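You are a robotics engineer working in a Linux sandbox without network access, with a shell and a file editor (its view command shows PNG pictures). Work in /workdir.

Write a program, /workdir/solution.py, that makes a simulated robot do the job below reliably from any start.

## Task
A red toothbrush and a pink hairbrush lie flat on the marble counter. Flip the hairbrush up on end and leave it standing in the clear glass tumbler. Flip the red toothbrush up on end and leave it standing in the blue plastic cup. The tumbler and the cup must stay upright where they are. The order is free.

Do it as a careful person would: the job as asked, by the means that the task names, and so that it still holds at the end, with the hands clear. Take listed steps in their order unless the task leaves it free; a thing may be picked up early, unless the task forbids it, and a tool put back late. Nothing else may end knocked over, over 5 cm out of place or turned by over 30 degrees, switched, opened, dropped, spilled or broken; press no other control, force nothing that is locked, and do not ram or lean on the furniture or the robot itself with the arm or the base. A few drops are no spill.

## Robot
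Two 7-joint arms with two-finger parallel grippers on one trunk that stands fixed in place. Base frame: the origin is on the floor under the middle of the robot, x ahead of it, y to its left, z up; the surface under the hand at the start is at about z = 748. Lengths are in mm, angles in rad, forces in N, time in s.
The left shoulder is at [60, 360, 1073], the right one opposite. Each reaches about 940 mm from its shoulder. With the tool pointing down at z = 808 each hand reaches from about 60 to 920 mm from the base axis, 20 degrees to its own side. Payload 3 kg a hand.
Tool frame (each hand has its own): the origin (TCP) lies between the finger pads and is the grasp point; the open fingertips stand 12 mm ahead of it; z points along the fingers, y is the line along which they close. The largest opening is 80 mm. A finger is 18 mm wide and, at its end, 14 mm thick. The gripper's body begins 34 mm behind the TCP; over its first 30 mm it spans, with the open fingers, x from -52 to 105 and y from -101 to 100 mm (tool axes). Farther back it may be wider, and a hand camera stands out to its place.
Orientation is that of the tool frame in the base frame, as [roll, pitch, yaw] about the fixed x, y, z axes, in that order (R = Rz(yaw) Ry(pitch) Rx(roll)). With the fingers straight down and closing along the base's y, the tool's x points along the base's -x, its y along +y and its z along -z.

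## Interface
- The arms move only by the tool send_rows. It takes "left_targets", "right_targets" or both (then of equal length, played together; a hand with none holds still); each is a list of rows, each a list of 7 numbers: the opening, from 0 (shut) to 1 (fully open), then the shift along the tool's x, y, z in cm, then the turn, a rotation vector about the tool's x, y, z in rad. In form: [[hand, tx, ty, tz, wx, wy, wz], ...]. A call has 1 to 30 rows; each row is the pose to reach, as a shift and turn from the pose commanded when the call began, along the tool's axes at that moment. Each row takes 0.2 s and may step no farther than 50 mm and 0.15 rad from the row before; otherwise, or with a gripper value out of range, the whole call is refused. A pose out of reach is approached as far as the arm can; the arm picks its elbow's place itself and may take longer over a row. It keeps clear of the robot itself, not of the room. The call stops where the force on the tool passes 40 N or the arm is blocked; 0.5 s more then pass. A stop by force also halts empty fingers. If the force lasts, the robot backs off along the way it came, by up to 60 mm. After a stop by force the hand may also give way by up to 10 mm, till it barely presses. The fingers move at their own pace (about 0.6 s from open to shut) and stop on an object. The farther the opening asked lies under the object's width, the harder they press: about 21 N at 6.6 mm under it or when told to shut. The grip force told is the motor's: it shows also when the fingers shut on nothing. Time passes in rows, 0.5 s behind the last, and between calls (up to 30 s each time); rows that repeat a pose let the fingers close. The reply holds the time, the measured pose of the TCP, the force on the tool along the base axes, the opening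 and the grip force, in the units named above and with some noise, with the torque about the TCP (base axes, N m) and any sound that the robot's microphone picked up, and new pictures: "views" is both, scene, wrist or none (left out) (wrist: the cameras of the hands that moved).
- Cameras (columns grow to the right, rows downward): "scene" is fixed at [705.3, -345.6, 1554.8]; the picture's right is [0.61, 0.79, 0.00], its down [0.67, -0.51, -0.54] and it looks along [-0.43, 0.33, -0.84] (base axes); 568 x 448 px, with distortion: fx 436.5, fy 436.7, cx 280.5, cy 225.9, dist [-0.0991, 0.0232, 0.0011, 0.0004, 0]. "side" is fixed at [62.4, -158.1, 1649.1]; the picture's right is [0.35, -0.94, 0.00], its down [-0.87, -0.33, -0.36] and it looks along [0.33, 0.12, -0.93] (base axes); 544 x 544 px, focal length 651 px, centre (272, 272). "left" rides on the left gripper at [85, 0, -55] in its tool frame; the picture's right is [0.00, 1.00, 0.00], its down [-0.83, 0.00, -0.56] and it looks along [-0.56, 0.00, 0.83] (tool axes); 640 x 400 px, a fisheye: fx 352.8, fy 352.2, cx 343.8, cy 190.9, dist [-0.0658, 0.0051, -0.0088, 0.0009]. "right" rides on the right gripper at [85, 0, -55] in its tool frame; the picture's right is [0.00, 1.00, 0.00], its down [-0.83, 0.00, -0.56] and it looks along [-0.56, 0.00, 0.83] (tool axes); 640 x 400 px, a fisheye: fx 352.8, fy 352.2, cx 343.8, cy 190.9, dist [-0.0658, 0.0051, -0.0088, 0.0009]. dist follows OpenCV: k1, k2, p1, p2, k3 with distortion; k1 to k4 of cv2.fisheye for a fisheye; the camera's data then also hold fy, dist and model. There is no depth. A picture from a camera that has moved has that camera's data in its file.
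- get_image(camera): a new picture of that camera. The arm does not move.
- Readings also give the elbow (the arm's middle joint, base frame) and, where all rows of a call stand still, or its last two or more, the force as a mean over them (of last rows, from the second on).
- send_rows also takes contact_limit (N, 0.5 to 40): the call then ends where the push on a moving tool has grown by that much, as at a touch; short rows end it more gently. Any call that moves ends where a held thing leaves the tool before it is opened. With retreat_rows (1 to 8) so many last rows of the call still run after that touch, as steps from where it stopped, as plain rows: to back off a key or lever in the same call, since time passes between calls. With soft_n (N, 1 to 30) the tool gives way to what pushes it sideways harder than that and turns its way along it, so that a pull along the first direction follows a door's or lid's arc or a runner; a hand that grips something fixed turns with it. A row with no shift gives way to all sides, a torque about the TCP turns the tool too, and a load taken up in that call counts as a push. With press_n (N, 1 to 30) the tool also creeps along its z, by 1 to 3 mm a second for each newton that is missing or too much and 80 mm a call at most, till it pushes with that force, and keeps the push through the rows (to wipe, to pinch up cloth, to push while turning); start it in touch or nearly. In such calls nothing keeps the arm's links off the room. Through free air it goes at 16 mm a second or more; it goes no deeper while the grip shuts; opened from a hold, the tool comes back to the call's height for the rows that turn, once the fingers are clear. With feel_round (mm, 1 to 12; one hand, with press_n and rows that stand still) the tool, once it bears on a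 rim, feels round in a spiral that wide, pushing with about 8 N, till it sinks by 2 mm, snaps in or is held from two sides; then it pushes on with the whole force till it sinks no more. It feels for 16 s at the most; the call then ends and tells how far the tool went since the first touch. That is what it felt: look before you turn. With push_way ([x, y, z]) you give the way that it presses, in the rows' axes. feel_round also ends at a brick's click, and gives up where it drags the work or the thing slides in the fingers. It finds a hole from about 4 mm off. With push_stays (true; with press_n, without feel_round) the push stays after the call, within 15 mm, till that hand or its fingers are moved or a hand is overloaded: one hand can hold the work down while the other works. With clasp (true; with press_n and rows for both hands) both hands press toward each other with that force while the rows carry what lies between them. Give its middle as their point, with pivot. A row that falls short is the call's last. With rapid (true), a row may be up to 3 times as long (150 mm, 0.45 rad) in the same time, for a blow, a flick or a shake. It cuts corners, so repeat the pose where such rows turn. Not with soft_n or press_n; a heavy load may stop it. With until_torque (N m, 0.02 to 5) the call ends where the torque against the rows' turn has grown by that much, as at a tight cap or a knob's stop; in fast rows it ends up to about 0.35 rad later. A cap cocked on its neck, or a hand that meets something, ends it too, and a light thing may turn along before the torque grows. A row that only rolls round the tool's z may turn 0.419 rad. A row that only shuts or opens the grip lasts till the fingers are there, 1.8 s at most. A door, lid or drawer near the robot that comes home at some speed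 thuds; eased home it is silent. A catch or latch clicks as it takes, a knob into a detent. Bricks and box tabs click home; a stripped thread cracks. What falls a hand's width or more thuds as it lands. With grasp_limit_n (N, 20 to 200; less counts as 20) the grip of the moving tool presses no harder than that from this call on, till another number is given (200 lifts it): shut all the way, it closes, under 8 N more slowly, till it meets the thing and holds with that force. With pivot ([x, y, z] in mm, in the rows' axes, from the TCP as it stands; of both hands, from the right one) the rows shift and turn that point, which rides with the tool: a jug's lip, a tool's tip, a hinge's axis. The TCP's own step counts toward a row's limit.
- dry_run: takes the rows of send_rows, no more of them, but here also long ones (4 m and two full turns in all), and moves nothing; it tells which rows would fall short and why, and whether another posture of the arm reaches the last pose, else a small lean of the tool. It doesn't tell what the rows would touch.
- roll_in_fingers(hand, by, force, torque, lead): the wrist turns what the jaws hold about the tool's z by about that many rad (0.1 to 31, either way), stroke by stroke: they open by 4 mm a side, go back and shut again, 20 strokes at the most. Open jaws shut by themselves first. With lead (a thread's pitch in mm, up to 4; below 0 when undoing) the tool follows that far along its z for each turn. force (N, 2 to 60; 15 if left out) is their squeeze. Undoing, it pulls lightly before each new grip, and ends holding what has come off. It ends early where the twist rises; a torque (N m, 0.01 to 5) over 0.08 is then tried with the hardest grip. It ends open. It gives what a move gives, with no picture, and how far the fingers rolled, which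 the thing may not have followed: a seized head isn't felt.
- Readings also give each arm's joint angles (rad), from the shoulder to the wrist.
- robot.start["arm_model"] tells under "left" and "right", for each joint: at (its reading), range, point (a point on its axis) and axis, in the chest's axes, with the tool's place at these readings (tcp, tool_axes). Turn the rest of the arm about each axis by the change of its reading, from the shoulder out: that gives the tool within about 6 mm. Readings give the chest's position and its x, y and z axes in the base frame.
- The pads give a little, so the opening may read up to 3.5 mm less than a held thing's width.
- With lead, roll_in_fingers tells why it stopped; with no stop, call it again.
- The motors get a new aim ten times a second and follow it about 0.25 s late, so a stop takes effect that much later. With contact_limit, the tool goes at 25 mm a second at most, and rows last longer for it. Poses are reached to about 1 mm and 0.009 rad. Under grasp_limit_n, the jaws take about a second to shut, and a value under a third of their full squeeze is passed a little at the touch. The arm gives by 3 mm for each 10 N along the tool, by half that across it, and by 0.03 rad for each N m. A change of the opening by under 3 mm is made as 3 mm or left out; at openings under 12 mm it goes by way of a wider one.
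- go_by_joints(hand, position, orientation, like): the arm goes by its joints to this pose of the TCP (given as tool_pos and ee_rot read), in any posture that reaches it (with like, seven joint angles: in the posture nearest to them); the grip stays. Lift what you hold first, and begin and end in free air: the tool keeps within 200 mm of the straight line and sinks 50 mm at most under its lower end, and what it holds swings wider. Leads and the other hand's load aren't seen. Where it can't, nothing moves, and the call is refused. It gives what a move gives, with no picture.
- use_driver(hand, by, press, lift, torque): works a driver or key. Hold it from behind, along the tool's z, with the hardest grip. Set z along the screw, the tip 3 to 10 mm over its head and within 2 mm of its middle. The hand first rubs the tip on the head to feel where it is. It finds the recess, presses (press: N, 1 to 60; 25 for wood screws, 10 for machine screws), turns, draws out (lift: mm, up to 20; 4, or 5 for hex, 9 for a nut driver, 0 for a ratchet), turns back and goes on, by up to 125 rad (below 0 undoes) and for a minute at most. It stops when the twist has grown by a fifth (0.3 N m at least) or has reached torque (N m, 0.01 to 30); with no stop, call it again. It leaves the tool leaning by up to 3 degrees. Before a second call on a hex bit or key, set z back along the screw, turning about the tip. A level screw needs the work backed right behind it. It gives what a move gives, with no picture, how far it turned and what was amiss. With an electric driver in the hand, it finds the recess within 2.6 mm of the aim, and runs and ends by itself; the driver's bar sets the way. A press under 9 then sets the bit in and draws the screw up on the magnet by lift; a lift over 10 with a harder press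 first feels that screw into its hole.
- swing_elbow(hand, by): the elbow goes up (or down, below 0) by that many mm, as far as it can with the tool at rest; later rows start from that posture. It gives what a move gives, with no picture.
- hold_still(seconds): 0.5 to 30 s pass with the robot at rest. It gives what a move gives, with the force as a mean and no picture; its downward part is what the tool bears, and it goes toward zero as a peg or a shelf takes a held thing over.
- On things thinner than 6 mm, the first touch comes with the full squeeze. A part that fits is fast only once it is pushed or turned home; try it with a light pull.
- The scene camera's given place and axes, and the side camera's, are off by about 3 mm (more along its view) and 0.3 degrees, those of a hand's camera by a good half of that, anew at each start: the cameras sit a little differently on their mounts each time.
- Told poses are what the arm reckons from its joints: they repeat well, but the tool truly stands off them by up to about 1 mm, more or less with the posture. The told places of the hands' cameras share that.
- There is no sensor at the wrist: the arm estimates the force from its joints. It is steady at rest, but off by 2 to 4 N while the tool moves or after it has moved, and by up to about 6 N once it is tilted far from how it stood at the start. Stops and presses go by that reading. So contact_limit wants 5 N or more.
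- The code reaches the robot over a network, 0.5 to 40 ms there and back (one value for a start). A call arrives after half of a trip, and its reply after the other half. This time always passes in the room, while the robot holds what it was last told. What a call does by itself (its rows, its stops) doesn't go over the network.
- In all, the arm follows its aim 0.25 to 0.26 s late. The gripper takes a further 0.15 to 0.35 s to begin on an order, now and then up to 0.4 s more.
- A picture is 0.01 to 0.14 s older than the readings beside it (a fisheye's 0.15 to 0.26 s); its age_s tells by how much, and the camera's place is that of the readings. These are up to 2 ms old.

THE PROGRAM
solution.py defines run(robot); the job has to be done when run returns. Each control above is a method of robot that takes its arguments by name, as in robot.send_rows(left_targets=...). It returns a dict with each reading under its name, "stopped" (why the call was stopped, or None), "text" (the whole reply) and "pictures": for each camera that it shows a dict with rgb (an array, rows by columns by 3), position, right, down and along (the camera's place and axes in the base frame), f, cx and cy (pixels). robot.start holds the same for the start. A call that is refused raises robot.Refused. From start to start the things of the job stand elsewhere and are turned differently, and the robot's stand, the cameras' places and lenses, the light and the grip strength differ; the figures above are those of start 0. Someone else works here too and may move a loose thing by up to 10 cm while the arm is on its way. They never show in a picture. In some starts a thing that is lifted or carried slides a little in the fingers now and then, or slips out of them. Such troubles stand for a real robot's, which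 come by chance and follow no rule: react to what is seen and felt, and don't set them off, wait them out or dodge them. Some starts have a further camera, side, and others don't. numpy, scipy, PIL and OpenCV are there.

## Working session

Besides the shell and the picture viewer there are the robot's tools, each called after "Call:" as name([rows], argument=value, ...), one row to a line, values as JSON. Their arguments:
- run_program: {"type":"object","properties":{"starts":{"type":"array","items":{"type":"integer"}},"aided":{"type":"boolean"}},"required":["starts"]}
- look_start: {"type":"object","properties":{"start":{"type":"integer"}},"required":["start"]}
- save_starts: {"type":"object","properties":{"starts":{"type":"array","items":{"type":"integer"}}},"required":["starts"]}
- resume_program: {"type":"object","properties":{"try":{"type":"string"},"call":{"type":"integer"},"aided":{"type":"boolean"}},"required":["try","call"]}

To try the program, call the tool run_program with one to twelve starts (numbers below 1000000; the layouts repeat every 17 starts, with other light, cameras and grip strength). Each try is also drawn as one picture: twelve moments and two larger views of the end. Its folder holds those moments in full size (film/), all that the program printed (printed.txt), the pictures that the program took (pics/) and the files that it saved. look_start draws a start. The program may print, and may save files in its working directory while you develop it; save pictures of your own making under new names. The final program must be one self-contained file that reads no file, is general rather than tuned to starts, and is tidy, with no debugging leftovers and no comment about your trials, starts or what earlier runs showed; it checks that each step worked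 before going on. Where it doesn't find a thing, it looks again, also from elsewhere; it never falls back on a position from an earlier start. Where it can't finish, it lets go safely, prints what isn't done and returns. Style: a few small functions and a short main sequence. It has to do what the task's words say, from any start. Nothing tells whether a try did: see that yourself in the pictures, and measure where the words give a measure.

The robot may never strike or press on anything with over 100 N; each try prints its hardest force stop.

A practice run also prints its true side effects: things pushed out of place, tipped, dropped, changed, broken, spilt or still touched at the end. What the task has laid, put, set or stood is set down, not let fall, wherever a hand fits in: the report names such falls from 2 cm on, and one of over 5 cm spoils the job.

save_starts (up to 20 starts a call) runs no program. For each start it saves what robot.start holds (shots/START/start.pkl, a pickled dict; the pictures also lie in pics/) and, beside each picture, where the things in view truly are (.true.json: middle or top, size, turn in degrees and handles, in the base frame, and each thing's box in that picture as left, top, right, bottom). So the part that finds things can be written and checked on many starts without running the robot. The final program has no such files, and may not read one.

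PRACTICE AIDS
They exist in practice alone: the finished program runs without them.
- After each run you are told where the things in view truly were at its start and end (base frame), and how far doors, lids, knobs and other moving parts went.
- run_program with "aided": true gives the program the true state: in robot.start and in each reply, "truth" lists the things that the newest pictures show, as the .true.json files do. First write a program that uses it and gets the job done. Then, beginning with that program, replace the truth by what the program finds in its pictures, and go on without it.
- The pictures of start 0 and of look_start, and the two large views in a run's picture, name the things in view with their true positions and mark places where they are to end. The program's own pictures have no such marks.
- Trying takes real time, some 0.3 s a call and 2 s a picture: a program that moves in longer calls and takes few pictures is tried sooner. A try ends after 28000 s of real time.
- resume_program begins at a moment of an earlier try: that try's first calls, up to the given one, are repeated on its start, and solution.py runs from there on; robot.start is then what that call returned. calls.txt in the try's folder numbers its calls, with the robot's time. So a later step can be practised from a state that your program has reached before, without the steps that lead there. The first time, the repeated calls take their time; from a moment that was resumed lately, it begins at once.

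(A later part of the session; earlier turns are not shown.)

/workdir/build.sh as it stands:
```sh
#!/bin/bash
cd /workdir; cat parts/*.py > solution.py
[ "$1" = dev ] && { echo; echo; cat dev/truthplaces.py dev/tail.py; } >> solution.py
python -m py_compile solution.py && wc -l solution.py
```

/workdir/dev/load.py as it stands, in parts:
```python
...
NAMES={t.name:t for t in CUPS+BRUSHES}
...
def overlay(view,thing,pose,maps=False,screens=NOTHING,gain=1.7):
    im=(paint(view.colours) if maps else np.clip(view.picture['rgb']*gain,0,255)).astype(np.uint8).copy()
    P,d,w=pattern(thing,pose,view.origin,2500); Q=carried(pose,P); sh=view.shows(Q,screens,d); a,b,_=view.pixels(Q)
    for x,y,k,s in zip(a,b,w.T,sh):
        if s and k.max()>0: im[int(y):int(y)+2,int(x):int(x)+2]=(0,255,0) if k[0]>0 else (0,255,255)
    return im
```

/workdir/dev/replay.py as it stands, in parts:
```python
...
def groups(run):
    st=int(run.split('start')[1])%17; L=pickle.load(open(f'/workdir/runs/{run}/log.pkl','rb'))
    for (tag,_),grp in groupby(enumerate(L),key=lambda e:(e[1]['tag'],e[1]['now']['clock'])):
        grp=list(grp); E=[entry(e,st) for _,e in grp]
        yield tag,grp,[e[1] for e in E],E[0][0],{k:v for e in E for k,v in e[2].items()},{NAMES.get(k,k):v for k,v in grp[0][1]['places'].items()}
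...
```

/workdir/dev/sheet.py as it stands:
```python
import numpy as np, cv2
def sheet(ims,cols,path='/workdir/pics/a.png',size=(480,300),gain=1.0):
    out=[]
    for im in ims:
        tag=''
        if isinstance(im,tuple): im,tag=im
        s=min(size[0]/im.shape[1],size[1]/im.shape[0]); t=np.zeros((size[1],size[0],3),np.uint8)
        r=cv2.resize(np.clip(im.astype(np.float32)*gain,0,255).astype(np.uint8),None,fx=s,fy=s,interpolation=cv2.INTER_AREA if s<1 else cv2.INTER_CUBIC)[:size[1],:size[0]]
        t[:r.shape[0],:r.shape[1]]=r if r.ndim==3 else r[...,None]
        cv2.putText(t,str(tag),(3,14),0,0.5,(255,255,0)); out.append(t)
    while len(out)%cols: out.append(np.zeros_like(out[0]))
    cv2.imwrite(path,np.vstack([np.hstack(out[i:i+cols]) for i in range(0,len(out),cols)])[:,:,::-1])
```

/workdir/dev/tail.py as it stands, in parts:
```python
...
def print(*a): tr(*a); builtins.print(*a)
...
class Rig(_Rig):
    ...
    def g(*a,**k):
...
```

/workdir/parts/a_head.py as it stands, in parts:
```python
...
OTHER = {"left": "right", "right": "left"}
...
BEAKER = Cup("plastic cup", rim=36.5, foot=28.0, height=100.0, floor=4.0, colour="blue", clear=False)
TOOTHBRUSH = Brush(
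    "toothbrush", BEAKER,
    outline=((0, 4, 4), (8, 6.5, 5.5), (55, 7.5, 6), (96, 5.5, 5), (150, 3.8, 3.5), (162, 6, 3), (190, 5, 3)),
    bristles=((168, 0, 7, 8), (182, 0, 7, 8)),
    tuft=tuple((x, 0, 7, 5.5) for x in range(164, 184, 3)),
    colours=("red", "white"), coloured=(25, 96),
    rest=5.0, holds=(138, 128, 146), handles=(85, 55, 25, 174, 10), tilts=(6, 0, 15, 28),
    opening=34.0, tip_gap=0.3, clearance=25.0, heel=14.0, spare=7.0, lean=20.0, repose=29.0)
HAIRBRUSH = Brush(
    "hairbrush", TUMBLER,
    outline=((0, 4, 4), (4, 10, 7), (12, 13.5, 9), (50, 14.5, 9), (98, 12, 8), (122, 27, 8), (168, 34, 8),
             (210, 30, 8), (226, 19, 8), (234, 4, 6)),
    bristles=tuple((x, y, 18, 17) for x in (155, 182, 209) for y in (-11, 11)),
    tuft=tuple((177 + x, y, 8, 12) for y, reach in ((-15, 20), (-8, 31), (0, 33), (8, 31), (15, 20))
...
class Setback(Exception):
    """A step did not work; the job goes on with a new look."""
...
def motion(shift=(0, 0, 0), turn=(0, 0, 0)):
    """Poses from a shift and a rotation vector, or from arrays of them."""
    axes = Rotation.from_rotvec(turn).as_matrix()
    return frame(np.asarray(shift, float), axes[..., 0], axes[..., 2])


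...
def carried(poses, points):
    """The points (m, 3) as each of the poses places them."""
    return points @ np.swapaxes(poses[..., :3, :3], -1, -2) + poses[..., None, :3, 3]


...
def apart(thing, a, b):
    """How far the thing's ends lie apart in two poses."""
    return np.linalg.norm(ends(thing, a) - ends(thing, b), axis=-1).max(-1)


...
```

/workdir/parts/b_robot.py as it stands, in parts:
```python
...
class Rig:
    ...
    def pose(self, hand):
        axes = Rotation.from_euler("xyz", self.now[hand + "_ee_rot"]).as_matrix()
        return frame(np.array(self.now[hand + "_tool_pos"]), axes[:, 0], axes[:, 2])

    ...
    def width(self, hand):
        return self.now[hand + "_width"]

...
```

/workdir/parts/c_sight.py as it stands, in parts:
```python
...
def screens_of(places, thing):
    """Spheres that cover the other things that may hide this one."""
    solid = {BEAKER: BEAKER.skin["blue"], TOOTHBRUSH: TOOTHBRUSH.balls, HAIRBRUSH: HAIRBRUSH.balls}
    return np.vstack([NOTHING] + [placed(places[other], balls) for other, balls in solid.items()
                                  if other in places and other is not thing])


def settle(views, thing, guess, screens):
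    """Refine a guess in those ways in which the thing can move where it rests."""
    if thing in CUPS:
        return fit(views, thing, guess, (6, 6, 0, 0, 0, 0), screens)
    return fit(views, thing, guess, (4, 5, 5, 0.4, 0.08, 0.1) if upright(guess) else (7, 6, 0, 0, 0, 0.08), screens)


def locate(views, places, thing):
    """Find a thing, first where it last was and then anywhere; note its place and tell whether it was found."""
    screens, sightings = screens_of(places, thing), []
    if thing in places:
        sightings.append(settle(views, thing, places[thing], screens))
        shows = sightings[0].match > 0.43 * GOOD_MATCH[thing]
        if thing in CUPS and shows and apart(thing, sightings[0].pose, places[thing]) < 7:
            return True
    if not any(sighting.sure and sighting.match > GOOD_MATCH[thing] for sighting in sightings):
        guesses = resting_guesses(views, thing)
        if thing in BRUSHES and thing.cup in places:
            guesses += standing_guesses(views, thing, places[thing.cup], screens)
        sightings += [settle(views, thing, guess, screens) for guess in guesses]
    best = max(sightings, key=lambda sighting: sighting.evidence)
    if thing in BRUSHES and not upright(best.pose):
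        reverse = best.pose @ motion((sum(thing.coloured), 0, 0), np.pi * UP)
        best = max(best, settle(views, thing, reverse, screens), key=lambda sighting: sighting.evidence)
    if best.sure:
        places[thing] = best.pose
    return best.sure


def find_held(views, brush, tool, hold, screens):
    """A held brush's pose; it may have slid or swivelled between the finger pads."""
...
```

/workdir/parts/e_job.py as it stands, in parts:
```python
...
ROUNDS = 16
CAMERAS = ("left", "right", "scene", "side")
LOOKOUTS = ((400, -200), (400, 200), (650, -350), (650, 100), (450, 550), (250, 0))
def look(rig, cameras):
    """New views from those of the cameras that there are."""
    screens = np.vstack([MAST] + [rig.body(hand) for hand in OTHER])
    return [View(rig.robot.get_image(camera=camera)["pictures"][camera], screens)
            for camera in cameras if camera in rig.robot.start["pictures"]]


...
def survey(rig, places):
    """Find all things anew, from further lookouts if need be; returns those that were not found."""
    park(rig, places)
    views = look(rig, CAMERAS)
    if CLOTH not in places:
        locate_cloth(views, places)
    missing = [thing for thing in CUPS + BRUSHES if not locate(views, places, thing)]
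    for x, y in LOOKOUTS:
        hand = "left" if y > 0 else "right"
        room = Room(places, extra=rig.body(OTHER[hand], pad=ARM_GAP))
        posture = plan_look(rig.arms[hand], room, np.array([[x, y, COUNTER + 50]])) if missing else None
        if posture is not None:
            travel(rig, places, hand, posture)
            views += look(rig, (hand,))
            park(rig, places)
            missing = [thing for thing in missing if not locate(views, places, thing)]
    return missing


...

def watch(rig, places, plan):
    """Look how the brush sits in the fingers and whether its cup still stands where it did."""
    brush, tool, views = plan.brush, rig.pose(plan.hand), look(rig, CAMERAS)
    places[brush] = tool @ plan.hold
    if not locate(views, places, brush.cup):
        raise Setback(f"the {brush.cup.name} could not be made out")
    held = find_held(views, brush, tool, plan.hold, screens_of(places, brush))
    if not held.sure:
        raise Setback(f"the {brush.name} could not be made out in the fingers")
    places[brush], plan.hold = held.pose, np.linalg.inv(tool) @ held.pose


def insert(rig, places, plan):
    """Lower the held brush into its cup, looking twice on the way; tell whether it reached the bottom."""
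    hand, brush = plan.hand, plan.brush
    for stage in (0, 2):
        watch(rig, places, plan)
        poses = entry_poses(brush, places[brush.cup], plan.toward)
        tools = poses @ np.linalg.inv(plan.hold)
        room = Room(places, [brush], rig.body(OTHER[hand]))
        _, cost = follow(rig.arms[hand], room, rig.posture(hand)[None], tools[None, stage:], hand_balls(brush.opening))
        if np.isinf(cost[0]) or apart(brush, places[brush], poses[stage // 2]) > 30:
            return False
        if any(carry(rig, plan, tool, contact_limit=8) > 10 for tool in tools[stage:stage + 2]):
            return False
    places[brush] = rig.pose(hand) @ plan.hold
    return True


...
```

```bash
cd /workdir && cat dev/replay.py dev/load.py dev/truthplaces.py
```

```text
exec(open('/workdir/dev/load.py').read())
from itertools import groupby
def err(t,p,pl): return '' if t not in pl else ((p[:2,3]-pl[t][:2,3]) if t in CUPS else (ends(t,p)-ends(t,pl[t])).ravel()).round()
def groups(run):
    st=int(run.split('start')[1])%17; L=pickle.load(open(f'/workdir/runs/{run}/log.pkl','rb'))
    for (tag,_),grp in groupby(enumerate(L),key=lambda e:(e[1]['tag'],e[1]['now']['clock'])):
        grp=list(grp); E=[entry(e,st) for _,e in grp]
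        yield tag,grp,[e[1] for e in E],E[0][0],{k:v for e in E for k,v in e[2].items()},{NAMES.get(k,k):v for k,v in grp[0][1]['places'].items()}
if __name__=='__main__':
  for run in sys.argv[2:]:
    out=[]
    for tag,grp,views,rig,pl,places in groups(run):
        if tag not in sys.argv[1]: continue
        if tag=='pick':
            h=grp[0][1]['cam']; b=TOOTHBRUSH if rig.width(h)<50 else HAIRBRUSH
            if b.name[0].upper() not in sys.argv[1]: continue
            s=settle(views,b,places[b],screens_of(places,b)); out.append('p%d %.2f %s'%(grp[0][0],s.match,np.abs(err(b,s.pose,pl)).max() if b in pl else ''))
        if tag=='insert' and 'hold' in grp[-1][1]:
            e=grp[-1][1]; h=min(OTHER,key=rig.width); b=TOOTHBRUSH if rig.width(h)<30 else HAIRBRUSH; tool=rig.pose(h); places[b]=tool@e['hold']
            if b.name[0].upper() not in sys.argv[1]: continue
            hd=find_held(views,b,tool,e['hold'],screens_of(places,b))
            out.append('i%d %.2f %s'%(grp[0][0],hd.match,err(b,hd.pose,pl)[:3] if b in pl else ''))
    print(run,' | '.join(out),flush=True)
import sys,pickle,json,time,glob,os
sys.path.insert(0,'/workdir/dev')
from sheet import sheet
exec(''.join(open(f).read() for f in sorted(glob.glob('/workdir/parts/*.py'))+['/workdir/dev/truthplaces.py']))
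np.set_printoptions(precision=2,suppress=True,linewidth=200)
class R: pass
def shot(i):
    R.start=pickle.load(open(f'/workdir/shots/{i}/start.pkl','rb')); rig=Rig(R)
    return rig,true_places([t for f in glob.glob(f'/workdir/shots/{i}/pics/*.true.json') for t in json.load(open(f))['things']])
def paint(m):
    im=np.zeros(m['red'].shape+(3,),np.float32)
    for k,c in dict(white=(170,170,170),black=(0,110,0),line=(90,90,0),red=(255,0,0),pink=(255,80,255),blue=(0,60,255)).items():
        im=im*(1-m[k][...,None])+m[k][...,None]*np.array(c)
    return im
def crop(view,thing,pose,half=70,maps=False,mark=True):
    c=carried(pose,np.array([[getattr(thing,'length',0)/2,0,getattr(thing,'height',0)*0.7]]))
    u,v,ok=view.pixels(c)
    r=max(12,int(half/np.linalg.norm(c-view.origin)*view.picture['f']))
    M=np.array([[120/r,0,120-u[0]*120/r],[0,120/r,120-v[0]*120/r]],np.float32)
    src=paint(view.colours) if maps is True else (np.dstack([view.colours[maps]*255]*3) if maps else np.clip(view.picture['rgb']*1.6,0,255))
    im=cv2.warpAffine(src.astype(np.uint8),M,(240,240),flags=cv2.INTER_CUBIC)
    if mark:
        P,d,w=pattern(thing,pose,view.origin); Q=carried(pose,P); sh=view.shows(Q,reach=d); a,b,_=view.pixels(Q)
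        for x,y,k,s in zip(a*M[0,0]+M[0,2],b*M[1,1]+M[1,2],w.T,sh):
            if s and k.max()>0 and 0<=x<240 and 0<=y<240: im[int(y),int(x)]=(0,255,0) if k[0]>0 else (0,255,255)
    return im
NAMES={t.name:t for t in CUPS+BRUSHES}
def entry(e,start=0):
    R.start=pickle.load(open(f'/workdir/shots/{start}/start.pkl','rb')); rig=Rig(R); rig.now=e['now']
    return rig,View(e['pic'],np.vstack([MAST]+[rig.body(h) for h in OTHER])),true_places(e['truth'] or [])
def overlay(view,thing,pose,maps=False,screens=NOTHING,gain=1.7):
    im=(paint(view.colours) if maps else np.clip(view.picture['rgb']*gain,0,255)).astype(np.uint8).copy()
    P,d,w=pattern(thing,pose,view.origin,2500); Q=carried(pose,P); sh=view.shows(Q,screens,d); a,b,_=view.pixels(Q)
    for x,y,k,s in zip(a,b,w.T,sh):
        if s and k.max()>0: im[int(y):int(y)+2,int(x):int(x)+2]=(0,255,0) if k[0]>0 else (0,255,255)
    return im
def true_places(things):
    out={}
    for t in things:
        if 'centre' not in t or 'size' not in t: continue
        for b in BRUSHES:
            if t['name']==b.name and not (b is TOOTHBRUSH and t['centre'][2]==846 and t['tilt']==81):
                c=np.array(t['centre']); x=unit(c-np.array(t['handles'][0])); 
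                if t['foot_top_z'][1]<825:
                    x2=heading(np.radians(t['yaw'])); x=x2 if t['tilt']<20 else unit(x*(1,1,0)); o=c-x*b.length/2; o[2]=COUNTER+b.rest
                    out[b]=frame(o,x,UP)
                else:
                    z=unit(UP-x*x[2]); out[b]=frame(c-x*b.length/2,x,z)
        for c in CUPS:
            if t['name']==c.name: out[c]=motion((t['centre'][0],t['centre'][1],COUNTER))
    return out
```

```bash
cd /workdir && export OMP_NUM_THREADS=1 OPENBLAS_NUM_THREADS=1 && cat dev/sheet.py && cat > /tmp/v.py <<'EOF'
__name__='x'
exec(open('/workdir/dev/replay.py').read())
ims=[]
for tag,grp,views,rig,pl,places in groups('019_start23'):
    if tag=='insert' and len(ims)<6:
        e=grp[-1][1]
        print([g['cam'] for _,g in grp],[v.origin.round() for v in views])
        for v in views:
            s=settle([v],BEAKER,places[BEAKER],screens_of(places,BEAKER)); print(s.match,s.seen,s.pose[:2,3]-pl[BEAKER][:2,3])
            im=overlay(v,BEAKER,pl[BEAKER],screens=screens_of(places,BEAKER)); ims.append(cv2.resize(im,(640,420)))
cv2.imwrite('/tmp/a.png',np.vstack([np.hstack(ims[:3]),np.hstack(ims[3:6])])[...,::-1])
EOF
python /tmp/v.py
```

```text
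import numpy as np, cv2
def sheet(ims,cols,path='/workdir/pics/a.png',size=(480,300),gain=1.0):
    out=[]
    for im in ims:
        tag=''
        if isinstance(im,tuple): im,tag=im
        s=min(size[0]/im.shape[1],size[1]/im.shape[0]); t=np.zeros((size[1],size[0],3),np.uint8)
        r=cv2.resize(np.clip(im.astype(np.float32)*gain,0,255).astype(np.uint8),None,fx=s,fy=s,interpolation=cv2.INTER_AREA if s<1 else cv2.INTER_CUBIC)[:size[1],:size[0]]
        t[:r.shape[0],:r.shape[1]]=r if r.ndim==3 else r[...,None]
        cv2.putText(t,str(tag),(3,14),0,0.5,(255,255,0)); out.append(t)
    while len(out)%cols: out.append(np.zeros_like(out[0]))
    cv2.imwrite(path,np.vstack([np.hstack(out[i:i+cols]) for i in range(0,len(out),cols)])[:,:,::-1])
['left', 'right', 'scene', 'side'] [array([ 401.,  130., 1192.]), array([ 400., -401., 1128.]), array([ 532.,  982., 1645.]), array([ 145.,  135., 1778.])]
0.8921705267714555 1.0 [-1.19  1.42]
0.6203856259921683 0.40432098765432095 [2.5  9.49]
0.8304020755515987 1.0 [ 1.44 -9.4 ]
0.0 0.0 [-0.56 -2.49]
['left', 'right', 'scene', 'side'] [array([ 401.,  130., 1192.]), array([ 396., -389., 1045.]), array([ 532.,  982., 1645.]), array([ 145.,  135., 1778.])]
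0.8645345442635126 0.9813953488372092 [-1.77  3.  ]
0.5571733170981172 0.28851963746223575 [-4.15  9.81]
0.8071190350972869 1.0 [ 2.36 -6.49]
0.0 0.0 [0.97 9.61]
```

View /tmp/a.png

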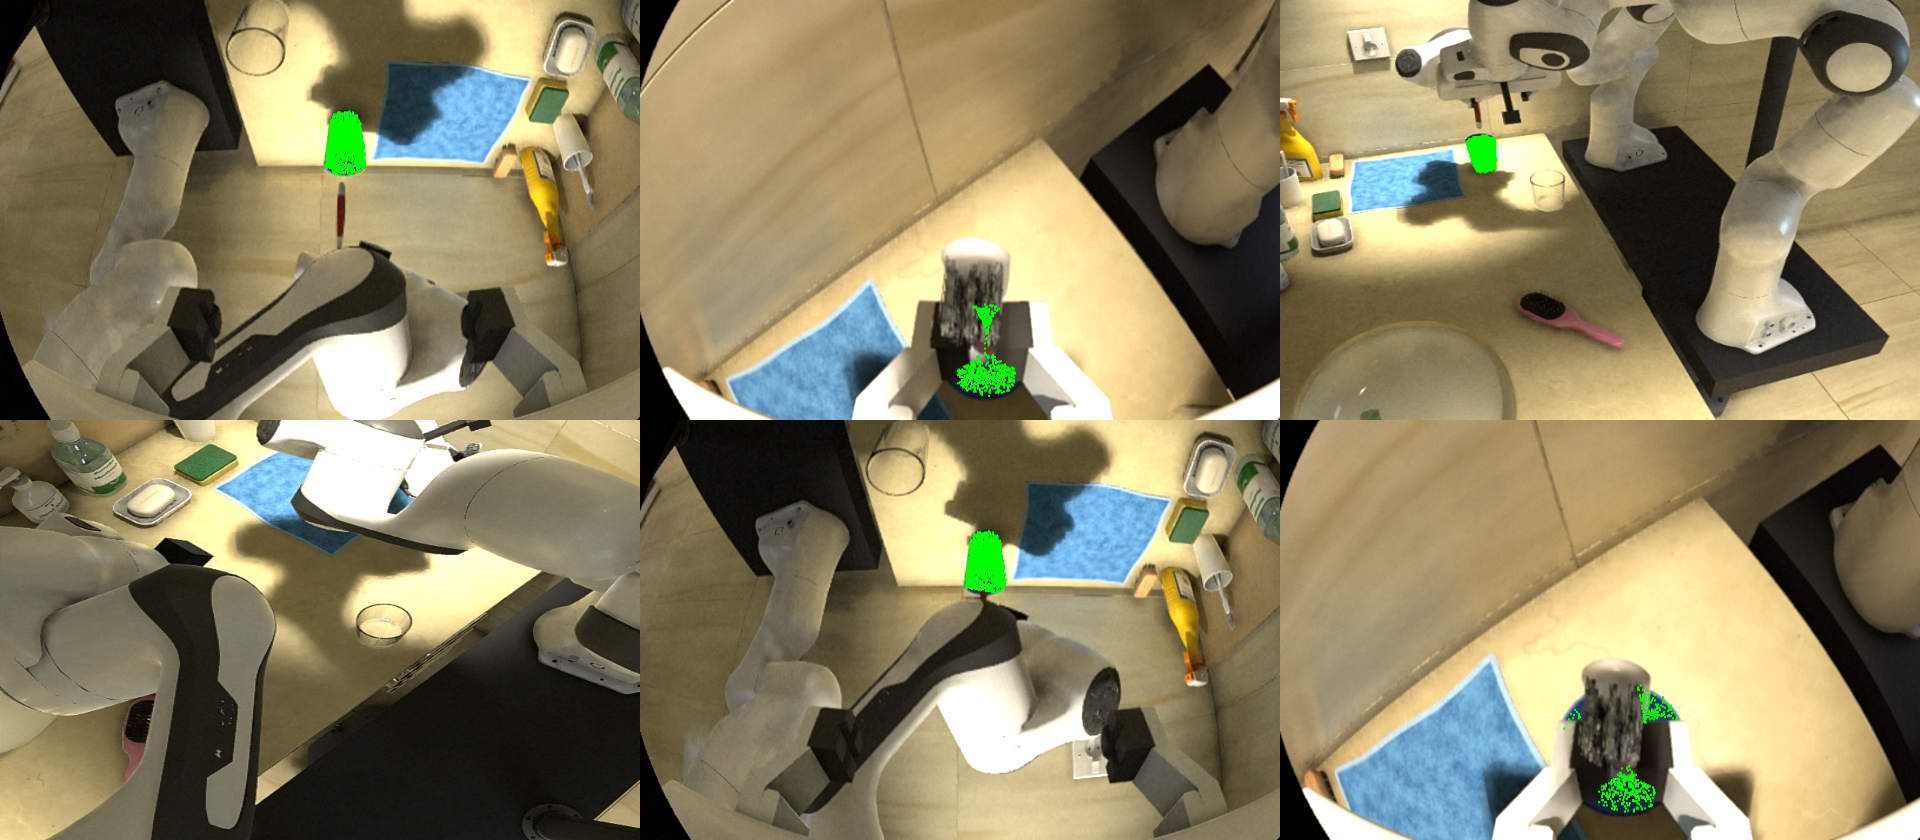

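```bash
cd /workdir && export OMP_NUM_THREADS=1 OPENBLAS_NUM_THREADS=1 && cat > dev/cuptest.py <<'EOF'
__name__='x'
exec(open('/workdir/dev/replay.py').read())
E={}
for run in sorted(glob.glob(sys.argv[1])):
    run=os.path.basename(run)
    for tag,grp,views,rig,pl,places in groups(run):
        if tag=='insert' and 'hold' in grp[-1][1]:
            e=grp[-1][1]; h=min(OTHER,key=rig.width); b=TOOTHBRUSH if rig.width(h)<30 else HAIRBRUSH
            if b.cup not in pl: continue
            places[b]=rig.pose(h)@e['hold']; row=[]
            for k,V in (('all',views),('others',[v for v,(_,g) in zip(views,grp) if g['cam']!=h])):
                s=settle(V,b.cup,places[b.cup],screens_of(places,b.cup)); d=np.linalg.norm(s.pose[:2,3]-pl[b.cup][:2,3]); row+=[d,s.match,s.evidence]
            row.append(np.linalg.norm(places[b.cup][:2,3]-pl[b.cup][:2,3]))
            E.setdefault(b.cup.name,[]).append(row)
            if max(row[0],row[3])>5 or row[4]<0.3: print(run,b.cup.name,np.array(row))
for k,v in E.items(): v=np.array(v); print(k,len(v),'median',np.median(v,0),'mean',v.mean(0),'min',v.min(0))
EOF
python dev/cuptest.py 'runs/01[349]_*'
```

```text
014_start1 plastic cup [5.63 0.83 0.24 3.91 0.82 0.17 2.4 ]
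014_start11 plastic cup [9.19 0.75 0.28 4.08 0.85 0.2  2.35]
014_start11 plastic cup [5.58 0.82 0.24 5.54 0.81 0.18 9.19]
014_start12 tumbler [5.04 0.44 0.1  5.04 0.44 0.1  2.92]
014_start12 tumbler [5.01 0.49 0.11 5.01 0.49 0.11 2.92]
014_start4 tumbler [3.19 0.29 0.02 3.19 0.29 0.02 2.89]
014_start4 tumbler [3.59 0.29 0.02 3.59 0.29 0.02 2.89]
014_start5 tumbler [2.21 0.26 0.   2.21 0.26 0.   1.08]
014_start5 tumbler [2.25 0.3  0.02 2.25 0.3  0.02 1.08]
014_start6 tumbler [ 2.91  0.21 -0.01  2.91  0.21 -0.01  0.78]
014_start6 tumbler [ 3.07  0.19 -0.02  3.07  0.19 -0.02  0.78]
014_start6 tumbler [ 3.19  0.18 -0.02  3.19  0.18 -0.02  0.78]
014_start6 tumbler [ 4.97  0.24 -0.    4.97  0.24 -0.    0.78]
014_start7 tumbler [5.   0.58 0.13 5.   0.58 0.13 4.98]
014_start9 plastic cup [4.8  0.7  0.17 5.44 0.66 0.13 3.99]
019_start21 tumbler [ 1.02  0.24 -0.    1.02  0.24 -0.    1.54]
019_start21 tumbler [ 0.67  0.23 -0.01  0.67  0.23 -0.01  1.54]
019_start23 plastic cup [9.68 0.76 0.19 1.43 0.86 0.13 2.55]
019_start23 tumbler [3.08 0.26 0.   3.08 0.26 0.   1.88]
019_start23 tumbler [ 3.33  0.23 -0.01  3.33  0.23 -0.01  1.88]
019_start27 plastic cup [0.91 0.75 0.14 6.76 0.81 0.12 1.82]
019_start27 plastic cup [5.71 0.74 0.12 7.06 0.69 0.08 1.82]
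019_start27 tumbler [2.73 0.28 0.01 2.73 0.28 0.01 2.35]
tumbler 59 median [2.74 0.44 0.07 2.74 0.44 0.07 1.57] mean [2.72 0.42 0.08 2.72 0.42 0.08 1.81] min [ 0.53  0.18 -0.02  0.53  0.18 -0.02  0.29]
plastic cup 60 median [3.17 0.8  0.24 3.03 0.82 0.2  2.49] mean [3.13 0.8  0.24 3.   0.81 0.21 2.81] min [0.18 0.67 0.1  0.26 0.66 0.08 0.55]
```

```bash
cd /workdir && export OMP_NUM_THREADS=1 OPENBLAS_NUM_THREADS=1 && cat > dev/heldtest.py <<'EOF'
__name__='x'
exec(open('/workdir/dev/replay.py').read())
b=NAMES[sys.argv[1]]; IDEAL=np.array((57,0,-1,95,0,3.5) if b is TOOTHBRUSH else (46.5,0,0,117,0,11))
cases=[]
for run in sorted(glob.glob(sys.argv[3] if len(sys.argv)>3 else 'runs/01[349]_*')):
    run=os.path.basename(run); first=None
    for tag,grp,views,rig,pl,places in groups(run):
        if tag=='pick': first=None
        if tag=='insert' and 'hold' in grp[-1][1]:
            e=grp[-1][1]; h=min(OTHER,key=rig.width); tool=rig.pose(h)
            if (rig.width(h)<30)!=(b is TOOTHBRUSH): continue
            T=[t for _,g in grp for t in g['truth'] if t['name']==b.name and t['tilt']>50 and t['centre'][2]!=846]
            if not T: continue
            pts=np.array([T[-1]['handles'][0],T[-1]['centre']]); new=first is None
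            if new: first=e['hold'] if run>'019' else e['hold']@motion((carried(np.linalg.inv(tool@e['hold']),pts)[1,0]-IDEAL[3]+(2 if len(cases)%4<2 else -2),0,0))
            for v,(_,g) in zip(views,grp): v.colours={k:v.colours[k] for k in b.skin}; v.own=g['cam']==h
            cases.append((run,new,first,views,tool,screens_of(places,b),pts))
def butt_error(pose,pts):
    r=carried(np.linalg.inv(pose),pts).ravel()-IDEAL; butt=r[:3]+(r[:3]-r[3:])*(0 if b is TOOTHBRUSH else 0.66); butt[1:]*=1.7 if b is TOOTHBRUSH else 1
    return butt
def trial(own=True,second=True,verbose=False):
    E=[];M=[];N=[]
    for run,new,first,views,tool,sc,pts in cases:
        if new: prev=first
        before=butt_error(tool@prev,pts)
        s=find_held([v for v in views if own or not v.own],b,tool,prev,sc)
        if new or (second is True) or (second and s.evidence>second): prev=np.linalg.inv(tool)@s.pose
        butt=butt_error(tool@prev,pts); E.append(butt); M.append((s.match,s.evidence)); N.append(new)
        if verbose and np.abs(butt).max()>verbose: print(run,new,'%.2f %.2f'%(s.match,s.evidence),before.round(),butt.round())
    E=np.array(E); N=np.array(N)
    print('own',own,'second',second,'rms1',np.sqrt((E[N]**2).mean(0)),'rms2',np.sqrt((E[~N]**2).mean(0)),'max',np.abs(E[N]).max(0),np.abs(E[~N]).max(0),'match min %.2f mean %.2f ev min %.2f'%(np.min(M,0)[0],np.mean(M,0)[0],np.min(M,0)[1]),flush=True)
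exec(sys.argv[2])
EOF
(python dev/heldtest.py toothbrush "trial(verbose=8);trial(own=False,verbose=8);trial(second=False);trial(own=False,second=False)" > /tmp/t1.txt 2>&1 & python dev/heldtest.py hairbrush "trial(verbose=9);trial(own=False,verbose=9);trial(second=False);trial(own=False,second=False)" > /tmp/t2.txt 2>&1; wait); cat /tmp/t1.txt /tmp/t2.txt
```

```text
019_start23 False 0.71 0.11 [-1.  3.  1.] [-5. -9. 18.]
own True second True rms1 [2.12 2.05 2.39] rms2 [3.15 3.17 4.29] max [3.84 4.47 5.58] [ 6.32  8.89 17.6 ] match min 0.47 mean 0.63 ev min 0.11
013_start16 False 0.50 0.17 [-0.  6.  3.] [-4. 20.  9.]
014_start1 False 0.64 0.11 [-4.  4. -3.] [-8.  4. -1.]
014_start11 True 0.74 0.21 [ 2. -2. -0.] [3. 9. 6.]
014_start11 False 0.51 0.10 [ 3. 10.  6.] [ 5. 16. 32.]
014_start12 False 0.63 0.32 [-0. -6.  4.] [  2. -12.   1.]
014_start6 False 0.63 0.27 [ 4.  1. -3.] [ 5.  9. -8.]
019_start23 False 0.70 0.06 [ 0. -0.  5.] [ -1. -12.  25.]
019_start27 False 0.30 0.01 [-2. -1. -4.] [ 0.  3. 50.]
019_start29 False 0.54 0.10 [-3.  1.  5.] [-5.  5. 10.]
own False second True rms1 [2.19 2.99 2.85] rms2 [ 3.42  6.58 11.88] max [4.78 9.27 5.83] [ 8.4  20.42 49.6 ] match min 0.30 mean 0.62 ev min 0.01
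own True second False rms1 [2.12 2.05 2.39] rms2 [2.07 2.1  1.99] max [3.84 4.47 5.58] [4.44 4.76 4.71] match min 0.46 mean 0.63 ev min 0.11
own False second False rms1 [2.19 2.99 2.85] rms2 [2.25 3.12 2.53] max [4.78 9.27 5.83] [ 4.65 10.19  5.98] match min 0.30 mean 0.62 ev min 0.01
013_start0 True 0.67 0.38 [-3.  2. -2.] [-7.  2. 11.]
014_start10 True 0.67 0.31 [  6. -16. -19.] [  4. -15.  -5.]
014_start10 False 0.69 0.33 [  3. -14.  -6.] [  1. -10.   0.]
014_start12 True 0.59 0.34 [  4.  13. -11.] [-1. 13.  3.]
014_start12 False 0.60 0.34 [-0. 13.  3.] [-2. 11.  2.]
014_start5 True 0.57 0.27 [  0.  13. -20.] [-2. 14. -0.]
014_start5 False 0.57 0.31 [-0. 15. -0.] [ 0. 14. -1.]
019_start19 True 0.72 0.36 [ -6. -15. -10.] [ -5. -14.  -5.]
019_start19 False 0.77 0.42 [ -3. -15.  -4.] [ -3. -14.  -6.]
019_start32 True 0.54 0.33 [  1.  12. -16.] [-2. 11. -1.]
own True second True rms1 [2.49 6.   3.37] rms2 [2.23 5.43 3.43] max [ 7.36 14.62 10.75] [ 4.29 13.75  8.63] match min 0.51 mean 0.66 ev min 0.20
013_start0 True 0.69 0.33 [-3.  2. -2.] [-7.  2. 11.]
014_start10 True 0.66 0.24 [  6. -16. -19.] [  5. -16.  -5.]
014_start10 False 0.67 0.25 [  4. -16.  -7.] [  2. -12.  -0.]
014_start12 True 0.58 0.27 [  4.  13. -11.] [-1. 12.  3.]
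014_start12 False 0.58 0.27 [-1. 12.  4.] [-4. 12.  0.]
014_start5 True 0.57 0.22 [  0.  13. -20.] [-2. 14. -1.]
014_start5 False 0.56 0.26 [-1. 14. -1.] [-2. 12. -1.]
019_start19 True 0.73 0.30 [ -6. -15. -10.] [ -5. -14.  -5.]
019_start19 False 0.80 0.37 [ -3. -14.  -4.] [ -4. -12.  -4.]
019_start32 True 0.51 0.26 [  1.  12. -16.] [-3. 12.  2.]
019_start32 False 0.56 0.29 [-3. 13.  1.] [-3. 12.  1.]
own False second True rms1 [2.52 5.99 3.43] rms2 [2.56 5.3  3.59] max [ 6.94 15.98 10.56] [ 5.44 12.26  8.65] match min 0.45 mean 0.65 ev min 0.14
own True second False rms1 [2.49 6.   3.37] rms2 [1.93 6.02 2.8 ] max [ 7.36 14.62 10.75] [ 3.93 15.25  6.43] match min 0.51 mean 0.66 ev min 0.20
own False second False rms1 [2.52 5.99 3.43] rms2 [2.07 6.08 2.91] max [ 6.94 15.98 10.56] [ 4.65 15.69  6.8 ] match min 0.45 mean 0.64 ev min 0.14
```

```bash
cd /workdir && python - <<'EOF'
def sub(path, old, new, count=1):
    s = open(path).read()
    assert s.count(old) >= 1, (path, old)
    s = s.replace(old, new) if count == 0 else s.replace(old, new, count)
    open(path, "w").write(s)

A, B, C, D, E = (f"parts/{n}.py" for n in ("a_head", "b_robot", "c_sight", "d_plan", "e_job"))
sub(A, "heel=14.0, spare=7.0, lean=20.0", "heel=11.5, spare=7.0, lean=18.0")
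sub(C, "apart(thing, sightings[0].pose, places[thing]) < 7:", "apart(thing, sightings[0].pose, places[thing]) < 9:")
sub(E, '''def watch(rig, places, plan):
    """Look how the brush sits in the fingers and whether its cup still stands where it did."""
    brush, tool, views = plan.brush, rig.pose(plan.hand), look(rig, CAMERAS)
    places[brush] = tool @ plan.hold
    if not locate(views, places, brush.cup):
        raise Setback(f"the {brush.cup.name} could not be made out")
    held = find_held(views, brush, tool, plan.hold, screens_of(places, brush))
    if not held.sure:
        raise Setback(f"the {brush.name} could not be made out in the fingers")
    places[brush], plan.hold = held.pose, np.linalg.inv(tool) @ held.pose
''', '''def watch(rig, places, plan, least):
    """Look where the cup stands, and correct the hold where the brush has slid by at least so much."""
    brush, tool = plan.brush, rig.pose(plan.hand)
    near, around = look(rig, (plan.hand,)), look(rig, (OTHER[plan.hand], *FIXED_CAMERAS))
    places[brush] = tool @ plan.hold
    if not locate(around, places, brush.cup):
        raise Setback(f"the {brush.cup.name} could not be made out")
    held = find_held(near + around, brush, tool, plan.hold, screens_of(places, brush))
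    if not held.sure:
        raise Setback(f"the {brush.name} could not be made out in the fingers")
    if apart(brush, held.pose, places[brush]) > least:
        places[brush], plan.hold = held.pose, np.linalg.inv(tool) @ held.pose
''')
sub(E, '''    for stage in (0, 2):
        watch(rig, places, plan)
''', '''    for stage, least in ((0, 0), (2, 20)):
        watch(rig, places, plan, least)
''')
sub(E, 'CAMERAS = ("left", "right", "scene", "side")', 'FIXED_CAMERAS = ("scene", "side")')
sub(E, "views = look(rig, CAMERAS)", "views = look(rig, (*OTHER, *FIXED_CAMERAS))")
EOF
./build.sh dev; grep -n "CAMERAS" parts/*.py dev/*.py; grep -v '  survey' runs/019_start21/trace.txt | sed -n 18,24p | cut -c1-150; grep 'survey' runs/019_start21/trace.txt | sed -n 9,12p | cut -c1-150
```

```text
1216 solution.py
parts/e_job.py:6:FIXED_CAMERAS = ("scene", "side")
parts/e_job.py:45:    views = look(rig, (*OTHER, *FIXED_CAMERAS))
parts/e_job.py:113:    near, around = look(rig, (plan.hand,)), look(rig, (OTHER[plan.hand], *FIXED_CAMERAS))
  80.5  insert True w 67.1
  86.3    let_go hairb OK n1 m0.75 s1.0 e0.72 [269. -57. 766.] [0.57 0.01 0.82] d27 err [ -5.   2.   7.  25.  -3. -11.]
  94.5 SURVEY missing [] cpu 0.7
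  94.5 PLAN toothbrush left shift cost 13.5 d 16 tilt 28 side -1 toward -179 cpu 2.0
  99.5 Setback: no free way was found for the left arm.
 102.8 SURVEY missing [] cpu 0.6
 102.8 PLAN toothbrush right shift cost 8.3 d 25 tilt -0 side 1 toward 130 cpu 2.6
  94.5    survey plast OK n1 m0.81 s1.0 e0.26 [433. -98. 748.]  d1 err [-1.  4.]
  94.5    survey tumbl OK n1 m0.38 s0.9 e0.06 [293. -56. 748.]  d1 err [-3.  0.]
  94.5    survey tooth OK n2 m0.81 s1.0 e0.33 [ 439. -381.  753.] [-1.   -0.02  0.  ] d0 err [-0. -1.  0. -0.  1.  0.]
  94.5    survey hairb OK n1 m0.81 s1.0 e0.48 [270. -58. 765.] [0.55 0.02 0.84] d5 err [-4.  1.  6. 22. -1. -9.]
```

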